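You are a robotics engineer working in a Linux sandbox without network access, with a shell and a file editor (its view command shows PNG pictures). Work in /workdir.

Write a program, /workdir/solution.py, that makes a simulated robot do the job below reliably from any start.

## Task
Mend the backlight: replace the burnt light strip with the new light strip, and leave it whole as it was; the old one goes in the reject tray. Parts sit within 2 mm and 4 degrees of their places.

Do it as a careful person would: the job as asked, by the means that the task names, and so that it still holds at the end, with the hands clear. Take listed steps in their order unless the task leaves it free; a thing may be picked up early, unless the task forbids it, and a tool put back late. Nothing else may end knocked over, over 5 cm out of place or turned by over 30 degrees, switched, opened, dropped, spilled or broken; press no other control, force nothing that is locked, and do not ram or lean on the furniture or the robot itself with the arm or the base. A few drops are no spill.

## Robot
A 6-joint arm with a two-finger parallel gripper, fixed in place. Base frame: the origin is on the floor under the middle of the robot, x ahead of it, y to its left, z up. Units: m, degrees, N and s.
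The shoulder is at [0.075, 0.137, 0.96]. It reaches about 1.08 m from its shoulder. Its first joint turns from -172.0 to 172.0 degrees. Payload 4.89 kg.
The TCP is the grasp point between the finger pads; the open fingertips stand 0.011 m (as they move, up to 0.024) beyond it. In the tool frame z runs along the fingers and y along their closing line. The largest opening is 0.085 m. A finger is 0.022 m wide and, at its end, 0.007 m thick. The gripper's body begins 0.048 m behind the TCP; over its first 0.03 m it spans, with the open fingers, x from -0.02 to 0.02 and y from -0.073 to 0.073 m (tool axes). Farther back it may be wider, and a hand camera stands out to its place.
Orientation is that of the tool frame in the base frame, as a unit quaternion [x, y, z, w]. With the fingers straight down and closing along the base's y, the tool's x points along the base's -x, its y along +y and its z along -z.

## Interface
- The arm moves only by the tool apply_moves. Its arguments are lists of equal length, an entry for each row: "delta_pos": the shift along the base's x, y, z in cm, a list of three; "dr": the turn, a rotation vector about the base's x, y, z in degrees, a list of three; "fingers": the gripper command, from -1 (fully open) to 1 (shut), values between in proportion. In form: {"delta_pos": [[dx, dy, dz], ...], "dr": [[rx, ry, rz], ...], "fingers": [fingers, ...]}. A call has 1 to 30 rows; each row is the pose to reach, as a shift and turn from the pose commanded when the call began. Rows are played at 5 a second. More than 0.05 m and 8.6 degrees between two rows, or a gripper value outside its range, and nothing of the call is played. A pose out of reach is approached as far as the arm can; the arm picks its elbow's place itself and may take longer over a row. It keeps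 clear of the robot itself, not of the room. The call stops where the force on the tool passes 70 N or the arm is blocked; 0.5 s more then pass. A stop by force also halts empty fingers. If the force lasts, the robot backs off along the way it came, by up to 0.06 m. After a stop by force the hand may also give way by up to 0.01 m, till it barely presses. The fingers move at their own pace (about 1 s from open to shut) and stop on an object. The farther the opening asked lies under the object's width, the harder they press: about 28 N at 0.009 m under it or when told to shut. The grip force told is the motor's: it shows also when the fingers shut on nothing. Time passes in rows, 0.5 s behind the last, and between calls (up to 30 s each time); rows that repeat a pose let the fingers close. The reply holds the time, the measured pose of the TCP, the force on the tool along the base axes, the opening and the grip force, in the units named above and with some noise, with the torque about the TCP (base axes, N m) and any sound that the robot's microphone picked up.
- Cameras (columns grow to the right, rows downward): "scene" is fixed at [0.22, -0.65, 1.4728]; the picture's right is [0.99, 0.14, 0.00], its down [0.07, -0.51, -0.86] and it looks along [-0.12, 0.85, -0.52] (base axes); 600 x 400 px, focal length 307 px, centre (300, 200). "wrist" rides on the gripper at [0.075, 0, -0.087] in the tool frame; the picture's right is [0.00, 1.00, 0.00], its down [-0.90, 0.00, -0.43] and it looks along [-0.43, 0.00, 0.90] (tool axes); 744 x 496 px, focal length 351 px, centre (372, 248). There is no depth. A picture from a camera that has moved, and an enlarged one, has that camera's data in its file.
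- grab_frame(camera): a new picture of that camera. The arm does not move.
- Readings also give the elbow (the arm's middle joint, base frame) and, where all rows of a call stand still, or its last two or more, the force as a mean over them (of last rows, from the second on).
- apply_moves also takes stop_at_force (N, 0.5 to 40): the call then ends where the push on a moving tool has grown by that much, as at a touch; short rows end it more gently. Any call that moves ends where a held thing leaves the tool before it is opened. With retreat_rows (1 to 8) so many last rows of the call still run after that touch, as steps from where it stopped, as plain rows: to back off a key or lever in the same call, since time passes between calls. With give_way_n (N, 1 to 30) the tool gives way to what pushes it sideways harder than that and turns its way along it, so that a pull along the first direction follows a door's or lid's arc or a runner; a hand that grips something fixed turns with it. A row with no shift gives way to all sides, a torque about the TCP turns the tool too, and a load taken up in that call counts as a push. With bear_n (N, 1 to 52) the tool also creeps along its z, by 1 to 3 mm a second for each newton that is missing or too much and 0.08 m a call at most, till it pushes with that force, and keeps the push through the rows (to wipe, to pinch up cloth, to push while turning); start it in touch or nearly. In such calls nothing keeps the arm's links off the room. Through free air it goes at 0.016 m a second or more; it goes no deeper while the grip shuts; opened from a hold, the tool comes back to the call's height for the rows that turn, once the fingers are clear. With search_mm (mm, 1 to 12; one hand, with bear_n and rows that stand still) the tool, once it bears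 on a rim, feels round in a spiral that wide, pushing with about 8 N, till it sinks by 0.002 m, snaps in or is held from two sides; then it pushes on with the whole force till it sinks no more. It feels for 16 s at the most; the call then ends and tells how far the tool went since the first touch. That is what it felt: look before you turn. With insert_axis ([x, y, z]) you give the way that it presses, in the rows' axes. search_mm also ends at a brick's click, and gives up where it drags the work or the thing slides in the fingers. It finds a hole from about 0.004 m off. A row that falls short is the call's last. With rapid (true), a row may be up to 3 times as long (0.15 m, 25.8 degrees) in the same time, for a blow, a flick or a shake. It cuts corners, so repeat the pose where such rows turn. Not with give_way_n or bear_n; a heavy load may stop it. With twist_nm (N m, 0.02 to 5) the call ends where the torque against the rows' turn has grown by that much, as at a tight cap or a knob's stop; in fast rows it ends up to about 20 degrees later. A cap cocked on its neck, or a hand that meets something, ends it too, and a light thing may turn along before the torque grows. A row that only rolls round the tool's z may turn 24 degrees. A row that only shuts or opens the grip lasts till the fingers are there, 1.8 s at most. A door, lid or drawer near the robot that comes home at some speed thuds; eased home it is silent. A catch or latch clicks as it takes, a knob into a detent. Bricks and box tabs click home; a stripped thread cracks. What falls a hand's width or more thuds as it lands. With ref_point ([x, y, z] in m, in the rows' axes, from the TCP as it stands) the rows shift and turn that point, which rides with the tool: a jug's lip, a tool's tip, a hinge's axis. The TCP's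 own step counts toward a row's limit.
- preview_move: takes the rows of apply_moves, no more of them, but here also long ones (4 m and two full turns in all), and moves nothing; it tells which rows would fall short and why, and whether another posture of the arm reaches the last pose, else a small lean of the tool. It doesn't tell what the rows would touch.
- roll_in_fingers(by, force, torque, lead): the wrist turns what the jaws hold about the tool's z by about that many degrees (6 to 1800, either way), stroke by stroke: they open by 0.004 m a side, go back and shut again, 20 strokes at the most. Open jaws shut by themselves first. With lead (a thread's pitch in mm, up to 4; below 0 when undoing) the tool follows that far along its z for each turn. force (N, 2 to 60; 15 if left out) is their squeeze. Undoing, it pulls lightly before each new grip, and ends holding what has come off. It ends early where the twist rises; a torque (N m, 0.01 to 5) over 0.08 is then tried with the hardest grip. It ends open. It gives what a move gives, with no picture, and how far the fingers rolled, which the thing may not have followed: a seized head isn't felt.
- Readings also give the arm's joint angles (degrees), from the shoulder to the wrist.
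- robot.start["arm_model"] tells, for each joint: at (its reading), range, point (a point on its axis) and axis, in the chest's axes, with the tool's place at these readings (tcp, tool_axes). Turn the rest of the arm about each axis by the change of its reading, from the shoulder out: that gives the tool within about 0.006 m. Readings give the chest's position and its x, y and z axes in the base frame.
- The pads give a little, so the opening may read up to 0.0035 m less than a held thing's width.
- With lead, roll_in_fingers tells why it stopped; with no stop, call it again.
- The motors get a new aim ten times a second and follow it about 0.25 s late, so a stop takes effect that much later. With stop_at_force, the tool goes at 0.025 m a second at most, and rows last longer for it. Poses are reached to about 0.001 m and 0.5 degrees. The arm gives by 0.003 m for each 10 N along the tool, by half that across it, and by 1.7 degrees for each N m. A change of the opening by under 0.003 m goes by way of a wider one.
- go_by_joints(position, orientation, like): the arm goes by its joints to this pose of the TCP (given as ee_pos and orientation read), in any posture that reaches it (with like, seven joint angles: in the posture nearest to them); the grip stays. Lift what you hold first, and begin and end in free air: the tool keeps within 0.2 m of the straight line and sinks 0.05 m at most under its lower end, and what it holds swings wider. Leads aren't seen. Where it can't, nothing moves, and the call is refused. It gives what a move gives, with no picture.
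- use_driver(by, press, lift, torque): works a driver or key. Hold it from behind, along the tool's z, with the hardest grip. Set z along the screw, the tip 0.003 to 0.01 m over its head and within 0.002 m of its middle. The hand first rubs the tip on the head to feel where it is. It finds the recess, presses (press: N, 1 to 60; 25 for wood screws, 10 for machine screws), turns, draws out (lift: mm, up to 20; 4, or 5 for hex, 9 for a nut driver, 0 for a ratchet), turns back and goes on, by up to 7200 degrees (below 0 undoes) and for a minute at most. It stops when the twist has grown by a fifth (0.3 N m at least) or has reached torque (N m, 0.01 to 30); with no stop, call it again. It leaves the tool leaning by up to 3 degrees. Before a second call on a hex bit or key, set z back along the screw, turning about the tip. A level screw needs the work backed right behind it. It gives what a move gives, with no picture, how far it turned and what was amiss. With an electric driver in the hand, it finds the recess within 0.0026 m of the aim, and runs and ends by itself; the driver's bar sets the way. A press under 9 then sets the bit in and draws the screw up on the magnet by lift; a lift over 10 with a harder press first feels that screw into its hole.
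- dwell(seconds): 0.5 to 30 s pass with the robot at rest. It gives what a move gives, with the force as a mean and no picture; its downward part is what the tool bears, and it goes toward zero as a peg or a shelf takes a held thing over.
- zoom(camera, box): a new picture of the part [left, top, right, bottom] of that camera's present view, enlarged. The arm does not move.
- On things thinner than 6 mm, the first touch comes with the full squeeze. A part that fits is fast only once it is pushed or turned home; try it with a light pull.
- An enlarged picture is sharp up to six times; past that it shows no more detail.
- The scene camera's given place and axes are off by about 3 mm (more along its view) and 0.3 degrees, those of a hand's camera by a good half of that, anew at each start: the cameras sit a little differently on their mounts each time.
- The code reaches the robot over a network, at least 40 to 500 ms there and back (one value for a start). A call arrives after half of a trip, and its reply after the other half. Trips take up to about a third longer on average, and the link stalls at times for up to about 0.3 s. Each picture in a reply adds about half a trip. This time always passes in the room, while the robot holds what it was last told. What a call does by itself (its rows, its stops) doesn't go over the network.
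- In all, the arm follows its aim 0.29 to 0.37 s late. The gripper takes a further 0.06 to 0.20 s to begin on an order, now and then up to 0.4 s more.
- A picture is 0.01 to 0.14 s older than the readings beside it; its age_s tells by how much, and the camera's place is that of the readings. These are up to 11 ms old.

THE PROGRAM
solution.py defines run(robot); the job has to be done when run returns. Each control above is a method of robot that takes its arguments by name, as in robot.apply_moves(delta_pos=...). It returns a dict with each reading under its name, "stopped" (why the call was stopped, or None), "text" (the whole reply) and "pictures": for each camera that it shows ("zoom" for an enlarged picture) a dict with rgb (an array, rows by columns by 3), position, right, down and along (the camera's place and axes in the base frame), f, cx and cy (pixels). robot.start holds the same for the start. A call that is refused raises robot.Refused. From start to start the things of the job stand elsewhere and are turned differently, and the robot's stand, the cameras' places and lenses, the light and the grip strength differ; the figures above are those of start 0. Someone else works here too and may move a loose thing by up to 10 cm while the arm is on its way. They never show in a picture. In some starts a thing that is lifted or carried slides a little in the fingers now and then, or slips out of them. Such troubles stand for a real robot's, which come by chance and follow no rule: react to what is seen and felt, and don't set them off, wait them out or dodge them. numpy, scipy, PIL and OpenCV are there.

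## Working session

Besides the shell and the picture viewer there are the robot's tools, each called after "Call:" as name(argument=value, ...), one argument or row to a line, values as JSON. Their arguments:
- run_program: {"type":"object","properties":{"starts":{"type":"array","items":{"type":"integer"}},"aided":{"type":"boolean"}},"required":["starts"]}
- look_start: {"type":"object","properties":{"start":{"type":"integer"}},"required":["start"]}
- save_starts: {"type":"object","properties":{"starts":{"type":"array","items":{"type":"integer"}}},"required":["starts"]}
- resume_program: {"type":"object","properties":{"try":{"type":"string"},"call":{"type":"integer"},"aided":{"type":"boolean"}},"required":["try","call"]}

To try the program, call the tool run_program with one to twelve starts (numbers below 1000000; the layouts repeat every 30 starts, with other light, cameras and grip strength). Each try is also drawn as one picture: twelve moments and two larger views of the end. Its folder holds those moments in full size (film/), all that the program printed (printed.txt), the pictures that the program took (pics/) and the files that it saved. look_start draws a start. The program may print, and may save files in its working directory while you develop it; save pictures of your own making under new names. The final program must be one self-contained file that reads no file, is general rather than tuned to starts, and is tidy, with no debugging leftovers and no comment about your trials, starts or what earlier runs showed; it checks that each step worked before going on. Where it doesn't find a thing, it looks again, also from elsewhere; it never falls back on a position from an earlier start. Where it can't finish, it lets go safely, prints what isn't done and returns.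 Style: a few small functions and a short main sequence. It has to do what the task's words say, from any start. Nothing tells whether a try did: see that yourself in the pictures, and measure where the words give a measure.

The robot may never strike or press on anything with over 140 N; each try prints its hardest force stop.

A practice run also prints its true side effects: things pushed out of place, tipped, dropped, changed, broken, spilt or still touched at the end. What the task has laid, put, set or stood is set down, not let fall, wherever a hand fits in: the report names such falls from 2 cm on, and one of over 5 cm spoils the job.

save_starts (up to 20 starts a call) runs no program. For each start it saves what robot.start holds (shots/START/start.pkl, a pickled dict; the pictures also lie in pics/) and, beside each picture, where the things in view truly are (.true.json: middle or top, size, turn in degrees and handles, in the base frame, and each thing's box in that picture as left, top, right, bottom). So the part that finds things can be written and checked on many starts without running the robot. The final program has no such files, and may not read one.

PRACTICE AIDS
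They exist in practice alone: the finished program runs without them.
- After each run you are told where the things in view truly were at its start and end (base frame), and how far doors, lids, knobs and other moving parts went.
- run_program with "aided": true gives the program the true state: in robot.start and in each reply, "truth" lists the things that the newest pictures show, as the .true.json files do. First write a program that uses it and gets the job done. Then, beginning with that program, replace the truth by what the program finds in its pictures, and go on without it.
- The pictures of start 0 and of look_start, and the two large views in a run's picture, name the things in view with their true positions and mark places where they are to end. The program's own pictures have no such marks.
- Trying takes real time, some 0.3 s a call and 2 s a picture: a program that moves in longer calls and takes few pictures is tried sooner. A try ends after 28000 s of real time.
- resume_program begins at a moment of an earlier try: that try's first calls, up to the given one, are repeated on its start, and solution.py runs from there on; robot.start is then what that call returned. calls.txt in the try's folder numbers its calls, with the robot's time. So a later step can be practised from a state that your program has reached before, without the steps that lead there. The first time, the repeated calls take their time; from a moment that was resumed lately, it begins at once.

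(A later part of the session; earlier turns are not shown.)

```bash
cd /workdir && ls . dev runs && cat dev/core.py
```

```text
.:
dev
mont.py
pics
runs
shots
solution.py
start0
summ.py

dev:
ba.py
core.py
e1.py
e10.py
e2.py
e3.py
e4.py
e5.py
e6.py
e7.py
e8.py
e9.py
ed.py
io_.py
lib.py
meas.py
t1.py
t2.py

runs:
002_start1
004_start0
005_start0
006_start0
007_start0
008_start0
009_start3
010_start0
011_start0
012_start0
013_start0
"""Replaces the burnt light strip of a backlight panel.

The two support pins cannot stand by themselves, so they are only unsnapped and
ride out in the burnt strip, which waits across a corner of the panel until the
new strip is in and the pins have been moved over.
"""
import itertools

import cv2
import numpy as np
from scipy import ndimage
from scipy.optimize import least_squares, minimize
from scipy.spatial.transform import Rotation

UP = np.array([0.0, 0.0, 1.0])
BENCH_GUESS = 0.74

# A strip's frame lies in the middle of its top face, x towards its plug.
# The panel's frame is that of its middle strip; a pin's lies under its flange.
ROWS = (-0.06, 0.0, 0.06)
LENSES = np.array([-0.11, -0.055, 0.0, 0.055, 0.11])
HOLES = (0.0825, -0.0825)
PLUG = np.array([0.129, 0.0, 0.005])
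DOT_Z, DARK_LENS_Z = 0.0076, 0.0035
RIM_Z, FLOOR_Z, BENCH_Z = 0.012, -0.008, -0.036
STRIP_WIDTH, STRIP_THICKNESS, PIN_WIDTH = 0.016, 0.002, 0.009
PIN_PROFILE = (((0.0015, 0.0045), (0.0122, 0.0045), (0.020, 0.0011)),
               ((0.0, 0.007), (0.0015, 0.007)),
               ((-0.007, 0.001), (-0.0055, 0.002), (0.0, 0.002)))
TRAY_SIZE, TRAY_RIM, TRAY_FLOOR = (0.31, 0.095), 0.026, 0.004

FINGERTIP, FULL_OPENING = 0.0242, 0.085
CAMERA_PLACE = np.array([0.075, 0.0, -0.087])
CAMERA_AXES = Rotation.from_matrix(np.transpose([[0, 1, 0], [-0.9026, 0, -0.4305], [-0.4305, 0, 0.9026]]))


class Trouble(Exception):
    """A step did not work out; a new look may lead to another try."""


# ---------------------------------------------------------------- geometry

class Pose:
    def __init__(self, place=(0, 0, 0), turn=Rotation.identity()):
        self.place, self.turn = np.array(place, float), turn

    def __call__(self, points):
        return self.place + np.asarray(points, float) @ self.turn.as_matrix().T

    def __mul__(self, other):
        return Pose(self(other.place), self.turn * other.turn)

    def inv(self):
        return Pose(-self.turn.inv().apply(self.place), self.turn.inv())

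    def raised(self, height):
        return Pose(self.place + height * UP, self.turn)

    @property
    def heading(self):
        return bearing(self.turn.apply([1, 0, 0]))

    @property
    def tilt(self):
        return np.degrees(np.arccos(np.clip(self.turn.apply(UP)[2], -1, 1)))


def at(x=0.0, y=0.0, z=0.0, yaw=0.0, pitch=0.0, roll=0.0):
    return Pose((x, y, z), Rotation.from_euler("ZYX", [yaw, pitch, roll], degrees=True))


def bearing(vector):
    return np.degrees(np.arctan2(vector[1], vector[0]))


def length(vectors):
    return np.linalg.norm(vectors, axis=-1)


def wrist_twist(tool):
    """About the last joint's angle: 0 with the hand camera towards the robot."""
    return (bearing(tool.place) - 8 - tool.heading) % 360 - 180


def lens_points(rows=(0.0,), height=DOT_Z):
    return np.array([[x, y, height] for y in rows for x in LENSES])


# ---------------------------------------------------------------- pictures

class View:
    """A picture with the pose of its camera."""

    def __init__(self, picture, tcp=None, mount=Pose()):
        axes = Rotation.from_matrix(np.transpose([picture[k] for k in ("right", "down", "along")]))
        self.nominal = Pose(picture["position"], axes)
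        if tcp is not None:
            self.tool = Pose(tcp, axes * CAMERA_AXES.inv())
            self.nominal = Pose(self.tool(CAMERA_PLACE), axes)
        self.camera = self.nominal * mount
        self.rgb = picture["rgb"].astype(np.float32) / 255
        self.focal, self.centre = picture["f"], np.array([picture["cx"], picture["cy"]]) - 0.5

    def project(self, points):
        local = (points - self.camera.place) @ self.camera.turn.as_matrix()
        return self.centre + self.focal * local[..., :2] / np.maximum(local[..., 2:], 1e-3)

    def on_level(self, pixels, z):
        flat = (np.reshape(pixels, (-1, 2)) - self.centre) / self.focal
        rays = np.c_[flat, np.ones(len(flat))] @ self.camera.turn.as_matrix().T
        return self.camera.place + rays * (z - self.camera.place[2]) / np.minimum(rays[:, 2:], -1e-3)

    def plan(self, middle, half, pitch):
        """The picture redrawn from above on the level of `middle`, and each cell's place."""
        steps = np.arange(-half, half, pitch)
        cells = middle + np.stack([*np.meshgrid(steps, steps), np.zeros((len(steps),) * 2)], -1)
        pixels = self.project(cells).astype(np.float32)
        seen = cv2.remap(np.ones(self.rgb.shape[:2], np.uint8), pixels, None, cv2.INTER_NEAREST)
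        return cv2.remap(self.rgb, pixels, None, cv2.INTER_LINEAR, borderMode=cv2.BORDER_REPLICATE), cells, seen


def blur(image, sigma):
    return cv2.GaussianBlur(image, (0, 0), sigma)


def coloured(rgb, hue, spread, saturation):
    h, s, v = cv2.split(cv2.cvtColor(blur(rgb, 0.8), cv2.COLOR_RGB2HSV))
    return ((abs((h - hue + 180) % 360 - 180) < spread) & (s > saturation) & (v > 0.12)).astype(np.uint8)


def orange(rgb):
    return coloured(rgb, 23, 10, 0.66)


def red(rgb):
    return coloured(rgb, 0, 11, 0.52)


def lens_marks(view, middle, half, dark=False):
    """Pixels that look like the yellow dot of a sound lens, or like a burnt lens."""
    pitch, sigma, radius, least = (0.001, 4.0, 11, 0.3) if dark else (0.0005, 2.0, 9, 0.045)
    rgb, cells, seen = view.plan(middle, half, pitch)
    value = np.maximum(rgb[..., 0], rgb[..., 2]) + 0.05
    signal = -np.log(value) if dark else (rgb[..., 1] - rgb[..., 2]) / value
    ring = cv2.circle(np.zeros((2 * radius + 1,) * 2, np.uint8), (radius, radius), radius, 1)
    stands_out = blur(signal, sigma * 0.7) - cv2.dilate(blur(signal, 1.5), ring) > least
    peak = blur(signal, sigma) - blur(signal, 1.5 * sigma)
    i, j = np.nonzero((peak == cv2.dilate(peak, np.ones((9, 9)))) & stands_out & (dark | (value > 0.2))
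                      & (cv2.erode(seen, np.ones((11, 11)), borderValue=0) > 0))
    shift = [(a - b) / (2 * (a + b - 2 * peak[i, j]) - 1e-9)
             for a, b in ((peak[i, j - 1], peak[i, j + 1]), (peak[i - 1, j], peak[i + 1, j]))]
    return view.project(cells[i, j] + pitch * np.c_[shift[0], shift[1], np.zeros(len(i))])


def pair_up(view, points, marks, reach):
    """Which points have a mark within `reach` metres, and those marks."""
    if not len(marks):
        return np.zeros(len(points), bool), marks
    gaps = length(view.project(points)[:, None] - marks) * length(points - view.camera.place)[:, None] / view.focal
    found = gaps.min(1) < reach
    return found, marks[gaps.argmin(1)[found]]


def fit(pose, sightings, slack):
    """Moves `pose` so that its points meet their pixels; `slack` says how far each of its six figures may be off."""
    def misses(change):
        moved = pose * at(*change * slack)
        return np.concatenate([(view.project(moved(points)) - pixels).ravel() / 0.4
                               for view, points, pixels in sightings] + [change])
    best = least_squares(misses, np.zeros(6), loss="soft_l1")
    return pose * at(*best.x * slack), 0.4 * abs(best.fun[:-6]).max()


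def panel_sighting(view, panel, rows, reach):
    points = lens_points(rows)
    found, pixels = pair_up(view, panel(points), lens_marks(view, panel([0, 0, DOT_Z]), 0.15), reach)
    return view, points[found], pixels


def spot_panel(view, z):
    """The panel, known by its three orange sockets in a row and the lenses beside them."""
    _, _, stats, middles = cv2.connectedComponentsWithStats(cv2.dilate(orange(view.rgb), np.ones((3, 3))))
    sockets = view.on_level(middles[1:][stats[1:, cv2.CC_STAT_AREA] > 60], z + PLUG[2])
    for left, right in itertools.permutations(sockets, 2):
        middle = (left + right) / 2
        if abs(length(left - right) - 0.12) > 0.02 or length(sockets - middle).min() > 0.015:
            continue
        panel = at(*middle, yaw=bearing(left - right) - 90) * at(*-PLUG)
        for reach in (0.015, 0.003):
            sighting = panel_sighting(view, panel, ROWS, reach)
            if len(sighting[1]) < 7:
                break
            panel, _ = fit(panel, [sighting], [0.02, 0.02, 0.02, 5, 0, 0])
        else:
            return panel
    return None


def calibrate(panel, sightings):
    """The panel's pose and the hand camera's error on its mount, from views in several directions."""
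    def unpack(x):
        return panel * at(*x[:3] / 1000, x[3]), at(*x[4:7] / 1000, *x[7:] / 5)

    def misses(x):
        moved, mount = unpack(x)
        for view, _, _ in sightings:
            view.camera = view.nominal * mount
        return np.concatenate([(view.project(moved(points)) - pixels).ravel() / 0.3
                               for view, points, pixels in sightings] + [x[4:] / 1.5])
    best = least_squares(misses, np.zeros(10), loss="soft_l1")
    if min(len(points) for _, points, _ in sightings) < 4 or np.median(abs(best.fun)) > 1.5:
        raise Trouble("the views of the panel do not agree")
    return unpack(best.x)


def strip_sighting(view, strip, marks, reach):
    """The strip's lenses among the (sound, burnt) marks."""
    sound, sound_pixels = pair_up(view, strip(lens_points()), marks[0], reach)
    rest = lens_points(height=DARK_LENS_Z)[~sound]
    burnt, burnt_pixels = pair_up(view, strip(rest), marks[1], reach)
    return view, np.r_[lens_points()[sound], rest[burnt]], np.r_[sound_pixels, burnt_pixels]


def spot_strips(view, middle, half, burnt):
    """Poses of the burnt or the sound strips in view: five lenses in a row and a plug."""
    marks = lens_marks(view, middle, half), lens_marks(view, middle, half, True) if burnt else np.zeros((0, 2))
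    places, plugs = view.on_level(np.concatenate(marks), middle[2]), blur(orange(view.rgb).astype(np.float32), 2)
    strips = []
    for a, b in itertools.permutations(places, 2):
        scale = 0.22 / max(length(a - b), 1e-3)
        if not 0.7 < scale < 1.35 or length(np.linspace(a, b, 5)[:, None] - places).min(1).max() > 0.014:
            continue
        strip = at(*view.camera.place + ((a + b) / 2 - view.camera.place) * scale - DOT_Z * UP, yaw=bearing(a - b))
        sighting = strip_sighting(view, strip, marks, 0.014)
        if len(sighting[1]) < 5 or burnt != (sum(sighting[1][:, 2] < DOT_Z) > 0):
            continue
        strip, miss = fit(strip, [sighting], [0.05, 0.05, 0.05, 10, 10, 0])
        plug = ndimage.map_coordinates(plugs, view.project(strip([PLUG])).T[::-1], order=1)[0]
        if miss < (2.5 if burnt else 1.0) and plug > 0.4 and strip.tilt < 25:
            strips.append((miss, strip))
    return [strip for _, strip in sorted(strips, key=lambda s: s[0])]


def spot_tray(view, middle):
    """The pose of the largest red patch, and whether it is the whole tray."""
    rgb, cells, seen = view.plan(middle, 0.5, 0.002)
    patch = cv2.morphologyEx(cv2.morphologyEx(red(rgb) & seen, cv2.MORPH_CLOSE, np.ones((3, 3))), cv2.MORPH_OPEN,
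                             cv2.getStructuringElement(cv2.MORPH_ELLIPSE, (17, 17)))
    outlines, _ = cv2.findContours(patch, cv2.RETR_EXTERNAL, cv2.CHAIN_APPROX_SIMPLE)
    if not outlines:
        return None, False
    (column, row), sides, angle = cv2.minAreaRect(max(outlines, key=cv2.contourArea))
    tray = at(*cells[round(row), round(column)], yaw=angle + 90 * (sides[0] < sides[1]))
    return tray, abs(np.sort(sides)[::-1] * 0.002 - TRAY_SIZE).max() < 0.012


PIN_PARTS = [np.array([[r * np.cos(a), r * np.sin(a), z] for z, r in part for a in np.arange(24) * np.pi / 12])
             for part in PIN_PROFILE]


def pin_outline(view, pin):
    """Pixels on the outline of a pin in that pose, and their outward normals."""
    hulls = [cv2.convexHull(view.project(pin(part)).astype(np.float32))[:, 0] for part in PIN_PARTS]
    sides = [np.roll(hull, -1, 0) - hull for hull in hulls]
    outward = [side[:, ::-1] * [1, -1] / length(side)[:, None] for side in sides]
    pixels, normals = [], []
    for k, count in enumerate((70, 56, 28)):
        ends = np.cumsum(length(sides[k]))
        way = (np.arange(count) + 0.5) / count * ends[-1]
        i = np.searchsorted(ends, way)
        points = hulls[k][i] + sides[k][i] * (1 - (ends[i] - way) / length(sides[k][i]))[:, None]
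        free = np.all([(points @ outward[m].T - (hulls[m] * outward[m]).sum(1)).max(1) > 0
                       for m in range(3) if m != k], 0)
        pixels.append(points[free])
        normals.append(outward[k][i][free])
    return np.concatenate(pixels), np.concatenate(normals)
```

```bash
cd /workdir && cat dev/lib.py dev/e10.py dev/io_.py dev/ed.py dev/t1.py dev/t2.py mont.py
```

```text
import numpy as np, cv2, json
np.set_printoptions(suppress=True,linewidth=200)
from scipy.spatial.transform import Rotation as Rot
DOWN = Rot.from_quat([0,1,0,0])
def yawed(deg, pitch=0): return Rot.from_euler('z',deg,degrees=True)*DOWN*Rot.from_euler('y',pitch,degrees=True)
class Arm:
    def __init__(s, robot):
        s.r=robot; s.last=robot.start
        s.p=np.array(robot.start['ee_pos'],float); s.R=Rot.from_quat(robot.start['orientation']); s.g=-1.0
    def move(s,p=None,R=None,g=None,step=0.04,turn=8.0,hold=0,**kw):
        p=s.p if p is None else np.array(p,float); R=s.R if R is None else R
        if g is not None: s.g=g
        while True:
            d=p-s.p; rv=(R*s.R.inv()).as_rotvec(degrees=True)
            n=max(1,int(np.ceil(max(np.linalg.norm(d)/step,np.linalg.norm(rv)/turn))))
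            m=min(n,30-hold)
            fr=[(i+1)/n for i in range(m)]; fr+= [fr[-1]]*hold
            s.last=s.r.apply_moves(delta_pos=[list(d*100*f) for f in fr],dr=[list(rv*f) for f in fr],fingers=[s.g]*len(fr),**kw)
            if s.last['stopped']:
                s.p=np.array(s.last['ee_pos']); s.R=Rot.from_quat(s.last['orientation']); return s.last
            s.p=s.p+d*fr[-1]; s.R=Rot.from_rotvec(rv*fr[-1],degrees=True)*s.R
            if m==n: return s.last
def show(tag,r):
    print(tag,'|',r['text'].replace('\n',' ; ').split('joint angles')[0], '| stopped:',r['stopped'])
def truth(r,name): return [t for t in r['truth'] if t['name']==name]
U=np.array([1,-1,0])/2**.5; V=np.array([1,1,0])/2**.5; Z=np.array([0,0,1.])
def proj(pic,P):
    d=np.asarray(P,float)-pic['position']; z=d@pic['along']
    return np.stack([pic['cx']+pic['f']*(d@pic['right'])/z, pic['cy']+pic['f']*(d@pic['down'])/z],-1)
def grab(robot,cam='wrist'): return robot.grab_frame(camera=cam)['pictures'][cam]
def zoomat(robot,pic,P,k=6,cam='wrist'):
    x,y=proj(pic,P); H,W=pic['rgb'].shape[:2]; w,h=W/k,H/k
    x=np.clip(x,w/2,W-w/2); y=np.clip(y,h/2,H-h/2)
    return robot.zoom(camera=cam,box=[int(round(v)) for v in (x-w/2,y-h/2,x+w/2,y+h/2)])['pictures']['zoom']
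def opening(w): return float(np.clip(1-2*w/0.085,-1,1))
def loc(p,c): d=np.array(p)-c; return np.round([d@U*1000,d@V*1000,p[2]*1000],2)
def fl(f): f=np.array(f); return np.round([f@U,f@V,f[2]],1)
def st(tag,r,c,R=None):
    e='' if R is None else np.round((Rot.from_quat(r['orientation'])*R.inv()).as_rotvec(degrees=True),2)
    extra=[l for l in r['text'].split('\n') if l.split(':')[0] not in ('time_s','ee_pos','orientation','force','mean force','ft_torque','width','gripper_force','joint angles','elbow','chest position','chest axes',"joints allow a turn about the tool's z of")]
    print(tag,r['time_s'],loc(r['ee_pos'],c),e,'F',fl(r.get('mean force',r['force'])),'T',r['ft_torque'],'w',r['width'],r['gripper_force'],r['stopped'] or '',extra or '')
def settle(a,p,R,c,n=3,verbose=True):
    r=a.move(p,R,hold=2)
    for i in range(n):
        if verbose: st(' settle',r,c,R)
        e=p-np.array(r['ee_pos']); eR=R*Rot.from_quat(r['orientation']).inv()
        if np.linalg.norm(e)<0.0002: break
        r=a.move(a.p+e,eR*a.R,hold=2)
    if verbose: st(' settled',r,c,R)
    return r
def tr(robot,c,tag,P=None,k=3):
    r=robot.grab_frame(camera='wrist')
    o=[]
    for t in r['truth']:
        if t['name'] in('support pin','new light strip','burnt light strip','backlight panel'):
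            l=loc(t['centre'],c).round(0)
            if t['name']=='support pin' and abs(abs(l[1])-60)<4 and abs(abs(l[0])-82)<4: continue
            o.append(f"{t['name'][:3]}{l} y{t['yaw']:.0f} t{t['tilt']}")
    print('   TRUTH',tag,'; '.join(o))
    if P is not None: zoomat(robot,r['pictures']['wrist'],P,k)
def st(tag,r,c,R=None):
    print(tag,loc(r['ee_pos'],c).round(1),'F',fl(r.get('mean force',r['force'])),'w',r['width'],(r['stopped'] or '')[:16],r.get('heard',''))
def run(robot):
    a=Arm(robot)
    c=np.array([0.5197,0.5906,0.0])
    R=yawed(-45); Rn=yawed(45)
    a.move(c+0.92*Z,R,g=opening(0.018),hold=2)
    def over(RR,z=0.803):
        a.move(p+0.83*Z,RR,step=0.02)
        a.move(p+0.81*Z,step=0.004)
        r=a.move(p+z*Z,step=0.001,stop_at_force=4)
    def off():
        a.move(g=opening(0.018),hold=4); a.move(p+0.83*Z,step=0.005); tr(robot,c,'free',p+0.78*Z,5)
    def prof(n,dz,lim=12):
        o=[]
        for i in range(n):
            r=a.move(a.p+dz*Z,step=0.001,hold=3); d=(np.array(r['ee_pos'])-q)*1e3; f=fl(r['mean force'])
            o.append(f"({d@U:.1f},{d@V:.1f},{d[2]:.1f}):{f[2]:.1f}{r.get('heard','')}")
            if f[2]>lim: break
        print(' '.join(o))
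    p=c-0.0825*U
    over(R)
    r=a.move(g=1,hold=5); st('shut',r,c); q=np.array(r['ee_pos'])
    r=a.move(q+0.014*Z,step=0.001,hold=2); st('up',r,c)
    for d in (0*U,0.0012*U,0.002*U,0.0015*V,0.003*V):
        r=a.move(q+0.014*Z+d,step=0.001)
        r=a.move(q+0.010*Z+d,step=0.001)
        prof(14,-0.001,9); tr(robot,c,'dn')
        r=a.move(q+0.014*Z+d,step=0.001); st('up',r,c)
    r=a.move(q+0.010*Z,step=0.001)
    r=a.move(q+0.0025*Z,step=0.001,hold=2); st('stand',r,c)
    off()
    p=c+0.0825*U
    over(R)
    r=a.move(g=1,hold=5); st('shut',r,c); q=np.array(r['ee_pos'])
    prof(12,0.001)
    r=a.move(q+0.0025*Z,step=0.001,hold=2); st('stand',r,c)
    off()
    a.move(c+0.84*Z,R,g=opening(0.032),step=0.03)
    a.move(c+0.805*Z,step=0.005)
    r=a.move(c+0.796*Z,step=0.001,stop_at_force=4); st('down',r,c)
    r=a.move(g=1,hold=5); st('shut',r,c); tr(robot,c,'shut'); q=np.array(r['ee_pos'])
    prof(6,0.001); tr(robot,c,'up')
    prof(8,0.001); tr(robot,c,'up')
    a.move(c+0.83*Z,step=0.005); tr(robot,c,'up')
import json,glob,numpy as np,cv2
from PIL import Image
np.set_printoptions(suppress=True,linewidth=200)
def load(f):
    d=json.load(open(f.replace('.png','.json')))
    d={k:(np.array(v) if isinstance(v,list) else v) for k,v in d.items()}
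    d['rgb']=np.array(Image.open(f).convert('RGB')); d['file']=f
    return d
def pics(run,kind='wrist'): return [load(f) for f in sorted(glob.glob(f'/workdir/runs/{run}/pics/*_{kind}.png'))]
import re
def put(path,code):
    """replace top-level defs/classes by name (append if new)"""
    s=open(path).read()
    for block in re.split(r'\n\n\n(?=\S)',code.strip('\n')):
        name=re.match(r'(def|class) (\w+)',block).group(0)
        m=re.search(r'^'+name+r'\b.*?(?=\n\n\n\S|\n*\Z)',s,re.S|re.M)
        s=s[:m.start()]+block+s[m.end():] if m else s.rstrip('\n')+'\n\n\n'+block+'\n'
    open(path,'w').write(s)
def sub(path,a,b):
    s=open(path).read(); assert s.count(a)==1,(s.count(a),a); open(path,'w').write(s.replace(a,b))
import sys,time; sys.path.insert(0,'dev')
from io_ import *; from core import *
def pr(p): return None if p is None else (np.round(p.place*1e3,1),round(p.heading,2),round(p.tilt,2))
for r in ('004_start0','006_start0'):
  for p in pics(r)[1:8]:
    v=View(p); t=time.time(); P=spot_panel(v,0.776)
    m=np.array([.48,.62,.78])
    print(p['file'][-13:],pr(P),[pr(s) for s in spot_strips(v,m,0.3,True)],len(spot_strips(v,m,0.3,False)),round(time.time()-t,1))
for s in range(30):
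    v=View(load(f'shots/{s}/pics/000_wrist.png')); m=v.on_level([372,200],.77)[0]
    T,ok=spot_tray(v,m)
    print(s,pr(spot_panel(v,.776)),len(spot_strips(v,m,0.45,True)),len(spot_strips(v,m,0.45,False)),pr(T) if ok else '')
import sys,time; sys.path.insert(0,'dev')
from io_ import *; from core import *
ims=[]
for f in ['shots/5/pics/000_wrist.png','shots/4/pics/000_wrist.png','runs/006_start0/pics/009_wrist.png','runs/004_start0/pics/009_wrist.png']:
    v=View(load(f)); m=v.on_level([372,200],.7836)[0]
    im=(v.rgb*255).astype(np.uint8); im[orange(v.rgb)>0]=(255,0,255)
    for q in lens_marks(v,m,.45): cv2.circle(im,tuple(q.round().astype(int)),5,(0,255,0))
    for q in lens_marks(v,m,.45,True): cv2.circle(im,tuple(q.round().astype(int)),3,(0,255,255))
    ims.append(im)
Image.fromarray(np.vstack([np.hstack(ims[:2]),np.hstack(ims[2:])])).save('/tmp/a.png')
import sys
from PIL import Image, ImageDraw
out=sys.argv[1]; cols=int(sys.argv[2]); w=int(sys.argv[3]); fs=sys.argv[4:]
h=w*2//3
M=Image.new('RGB',(w*cols,h*((len(fs)+cols-1)//cols)))
for i,f in enumerate(fs):
    im=Image.open(f).convert('RGB'); im.thumbnail((w,h)) if im.width>w or im.height>h else None
    ImageDraw.Draw(im).text((3,3),'/'.join(f.split('/')[-3::2]),fill=(255,255,0))
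    M.paste(im,(i%cols*w,i//cols*h))
M.save(out)
```

View /workdir/start0/pics/000_scene.png

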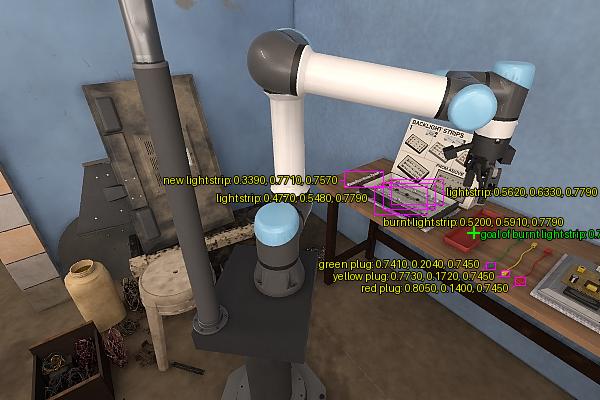

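```bash
cd /workdir && python3 dev/t2.py; ls runs/004_start0/pics runs/006_start0/pics runs/013_start0/pics | grep png | tr '\n' ' '; cat shots/0/pics/000_scene.true.json | head -c 3000
```

```text
000_scene.png 000_wrist.png 002_wrist.png 003_zoom.png 004_zoom.png 005_zoom.png 006_zoom.png 009_wrist.png 011_wrist.png 013_wrist.png 016_wrist.png 000_scene.png 000_wrist.png 005_wrist.png 009_wrist.png 012_wrist.png 016_wrist.png 020_wrist.png 024_wrist.png 027_wrist.png 031_wrist.png 035_wrist.png 039_wrist.png 045_wrist.png 046_zoom.png 048_wrist.png 049_zoom.png 052_wrist.png 053_zoom.png 071_wrist.png 072_zoom.png 074_wrist.png 075_zoom.png 076_zoom.png 077_wrist.png 078_scene.png 079_zoom.png 000_scene.png 000_wrist.png 029_wrist.png 052_wrist.png 074_wrist.png 096_wrist.png 112_wrist.png 120_wrist.png 121_zoom.png 144_wrist.png 145_zoom.png 151_wrist.png 158_wrist.png 168_wrist.png 171_wrist.png {"time_s": 0.0, "things": [{"name": "light strip", "centre": [0.477, 0.548, 0.779], "size": [0.27, 0.016, 0.01], "yaw": -45.0, "tilt": 0, "foot_top_z": [0.774, 0.784], "box": [374, 186, 427, 214]}, {"name": "new light strip", "centre": [0.339, 0.771, 0.757], "size": [0.27, 0.016, 0.01], "yaw": 45.0, "tilt": 0, "foot_top_z": [0.752, 0.762], "box": [344, 171, 383, 187]}, {"name": "light strip", "centre": [0.562, 0.633, 0.779], "size": [0.27, 0.016, 0.01], "yaw": -45.0, "tilt": 0, "foot_top_z": [0.774, 0.784], "box": [391, 179, 443, 204]}, {"name": "support pin", "centre": [0.536, 0.49, 0.783], "size": [0.014, 0.014, 0.027], "yaw": -45.0, "tilt": 0, "foot_top_z": [0.769, 0.796]}, {"name": "burnt light strip", "centre": [0.52, 0.591, 0.779], "size": [0.27, 0.016, 0.01], "yaw": -45.0, "tilt": 0, "foot_top_z": [0.774, 0.784], "box": [383, 183, 435, 209]}, {"name": "reject tray", "top":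 [0.753, 0.399, 0.744], "size": [0.086, 0.302], "yaw": -44.0}, {"name": "green plug", "centre": [0.741, 0.204, 0.745], "size": [0.016, 0.011, 0.032], "yaw": -45.0, "tilt": 90, "foot_top_z": [0.74, 0.751], "box": [486, 262, 495, 269]}, {"name": "yellow plug", "centre": [0.773, 0.172, 0.745], "size": [0.012, 0.011, 0.032], "yaw": -45.0, "tilt": 90, "foot_top_z": [0.74, 0.751], "box": [501, 270, 509, 276]}, {"name": "red plug", "centre": [0.805, 0.14, 0.745], "size": [0.02, 0.011, 0.032], "yaw": -45.0, "tilt": 90, "foot_top_z": [0.74, 0.751], "box": [515, 277, 525, 285]}]}
```

View /tmp/a.png

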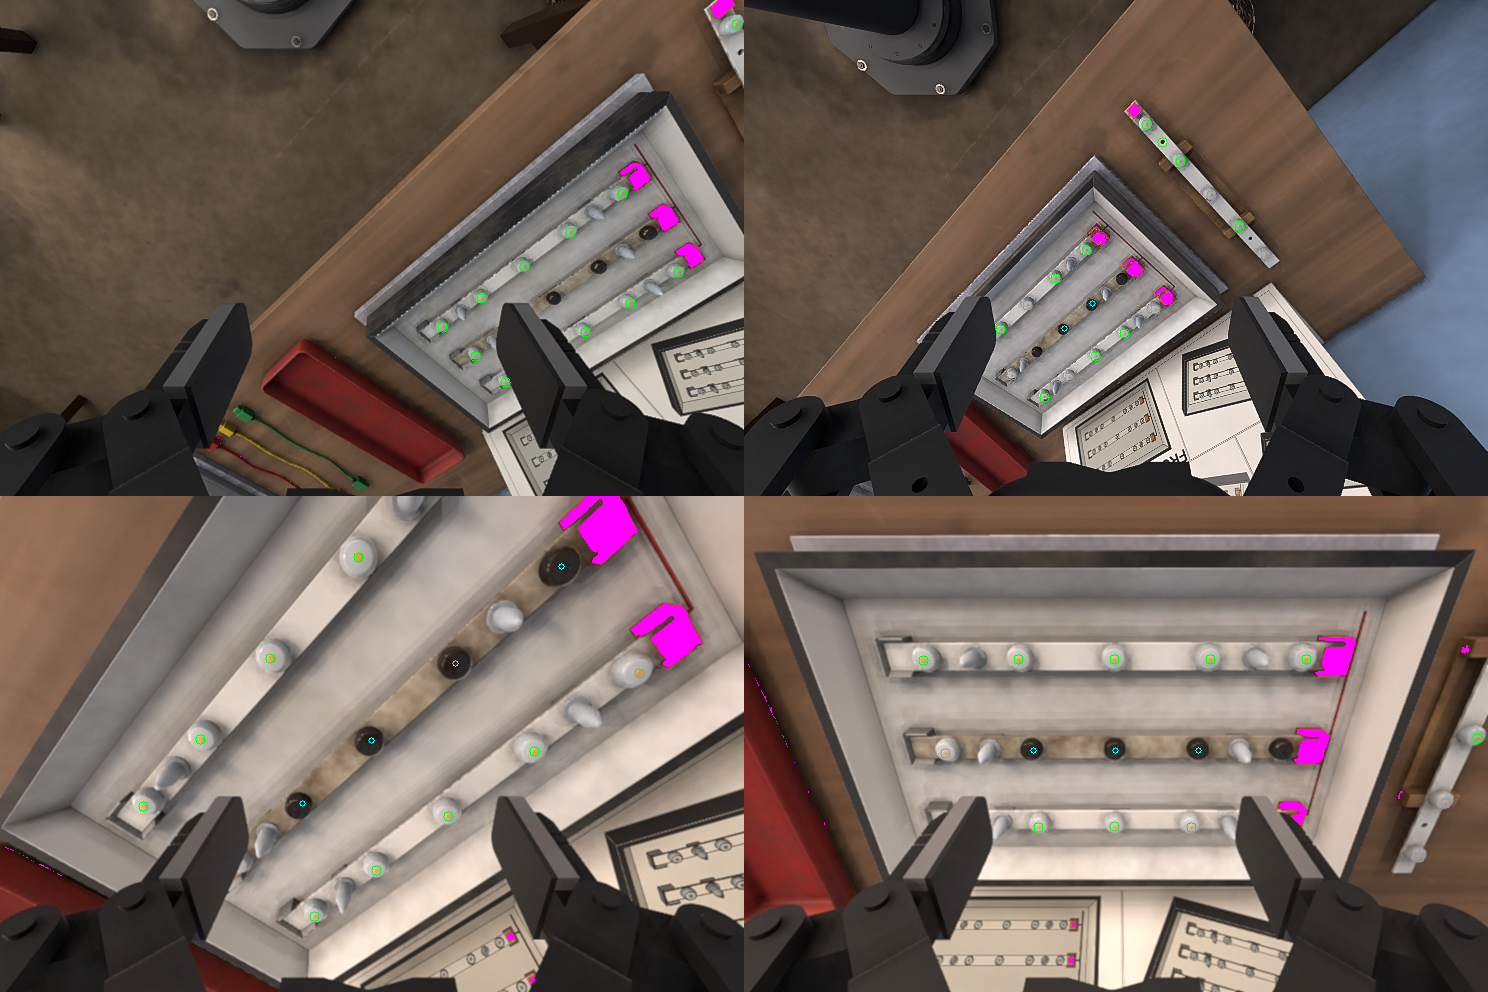

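```bash
cd /workdir && ls runs/*/pics/*zoom.png | tr '\n' ' '; python3 mont.py /tmp/a.png 3 500 runs/013_start0/pics/*zoom.png runs/012_start0/pics/*zoom.png $(ls runs/011_start0/pics/*zoom.png | head -4) $(ls runs/009_start3/pics/*zoom.png | head -4)
```

```text
runs/004_start0/pics/003_zoom.png runs/004_start0/pics/004_zoom.png runs/004_start0/pics/005_zoom.png runs/004_start0/pics/006_zoom.png runs/005_start0/pics/003_zoom.png runs/005_start0/pics/004_zoom.png runs/005_start0/pics/005_zoom.png runs/005_start0/pics/006_zoom.png runs/005_start0/pics/011_zoom.png runs/005_start0/pics/012_zoom.png runs/005_start0/pics/013_zoom.png runs/005_start0/pics/014_zoom.png runs/005_start0/pics/015_zoom.png runs/005_start0/pics/018_zoom.png runs/005_start0/pics/023_zoom.png runs/005_start0/pics/024_zoom.png runs/005_start0/pics/028_zoom.png runs/005_start0/pics/034_zoom.png runs/005_start0/pics/037_zoom.png runs/005_start0/pics/038_zoom.png runs/006_start0/pics/046_zoom.png runs/006_start0/pics/049_zoom.png runs/006_start0/pics/053_zoom.png runs/006_start0/pics/072_zoom.png runs/006_start0/pics/075_zoom.png runs/006_start0/pics/076_zoom.png runs/006_start0/pics/079_zoom.png runs/008_start0/pics/088_zoom.png runs/008_start0/pics/093_zoom.png runs/008_start0/pics/097_zoom.png runs/009_start3/pics/003_zoom.png runs/009_start3/pics/006_zoom.png runs/009_start3/pics/041_zoom.png runs/011_start0/pics/012_zoom.png runs/011_start0/pics/018_zoom.png runs/011_start0/pics/032_zoom.png runs/011_start0/pics/044_zoom.png runs/011_start0/pics/050_zoom.png runs/011_start0/pics/064_zoom.png runs/011_start0/pics/073_zoom.png runs/011_start0/pics/135_zoom.png runs/011_start0/pics/152_zoom.png runs/011_start0/pics/155_zoom.png runs/011_start0/pics/173_zoom.png runs/012_start0/pics/175_zoom.png runs/012_start0/pics/188_zoom.png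 runs/012_start0/pics/198_zoom.png runs/012_start0/pics/212_zoom.png runs/012_start0/pics/224_zoom.png runs/012_start0/pics/238_zoom.png runs/012_start0/pics/250_zoom.png runs/012_start0/pics/264_zoom.png runs/012_start0/pics/276_zoom.png runs/013_start0/pics/121_zoom.png runs/013_start0/pics/145_zoom.png 
```

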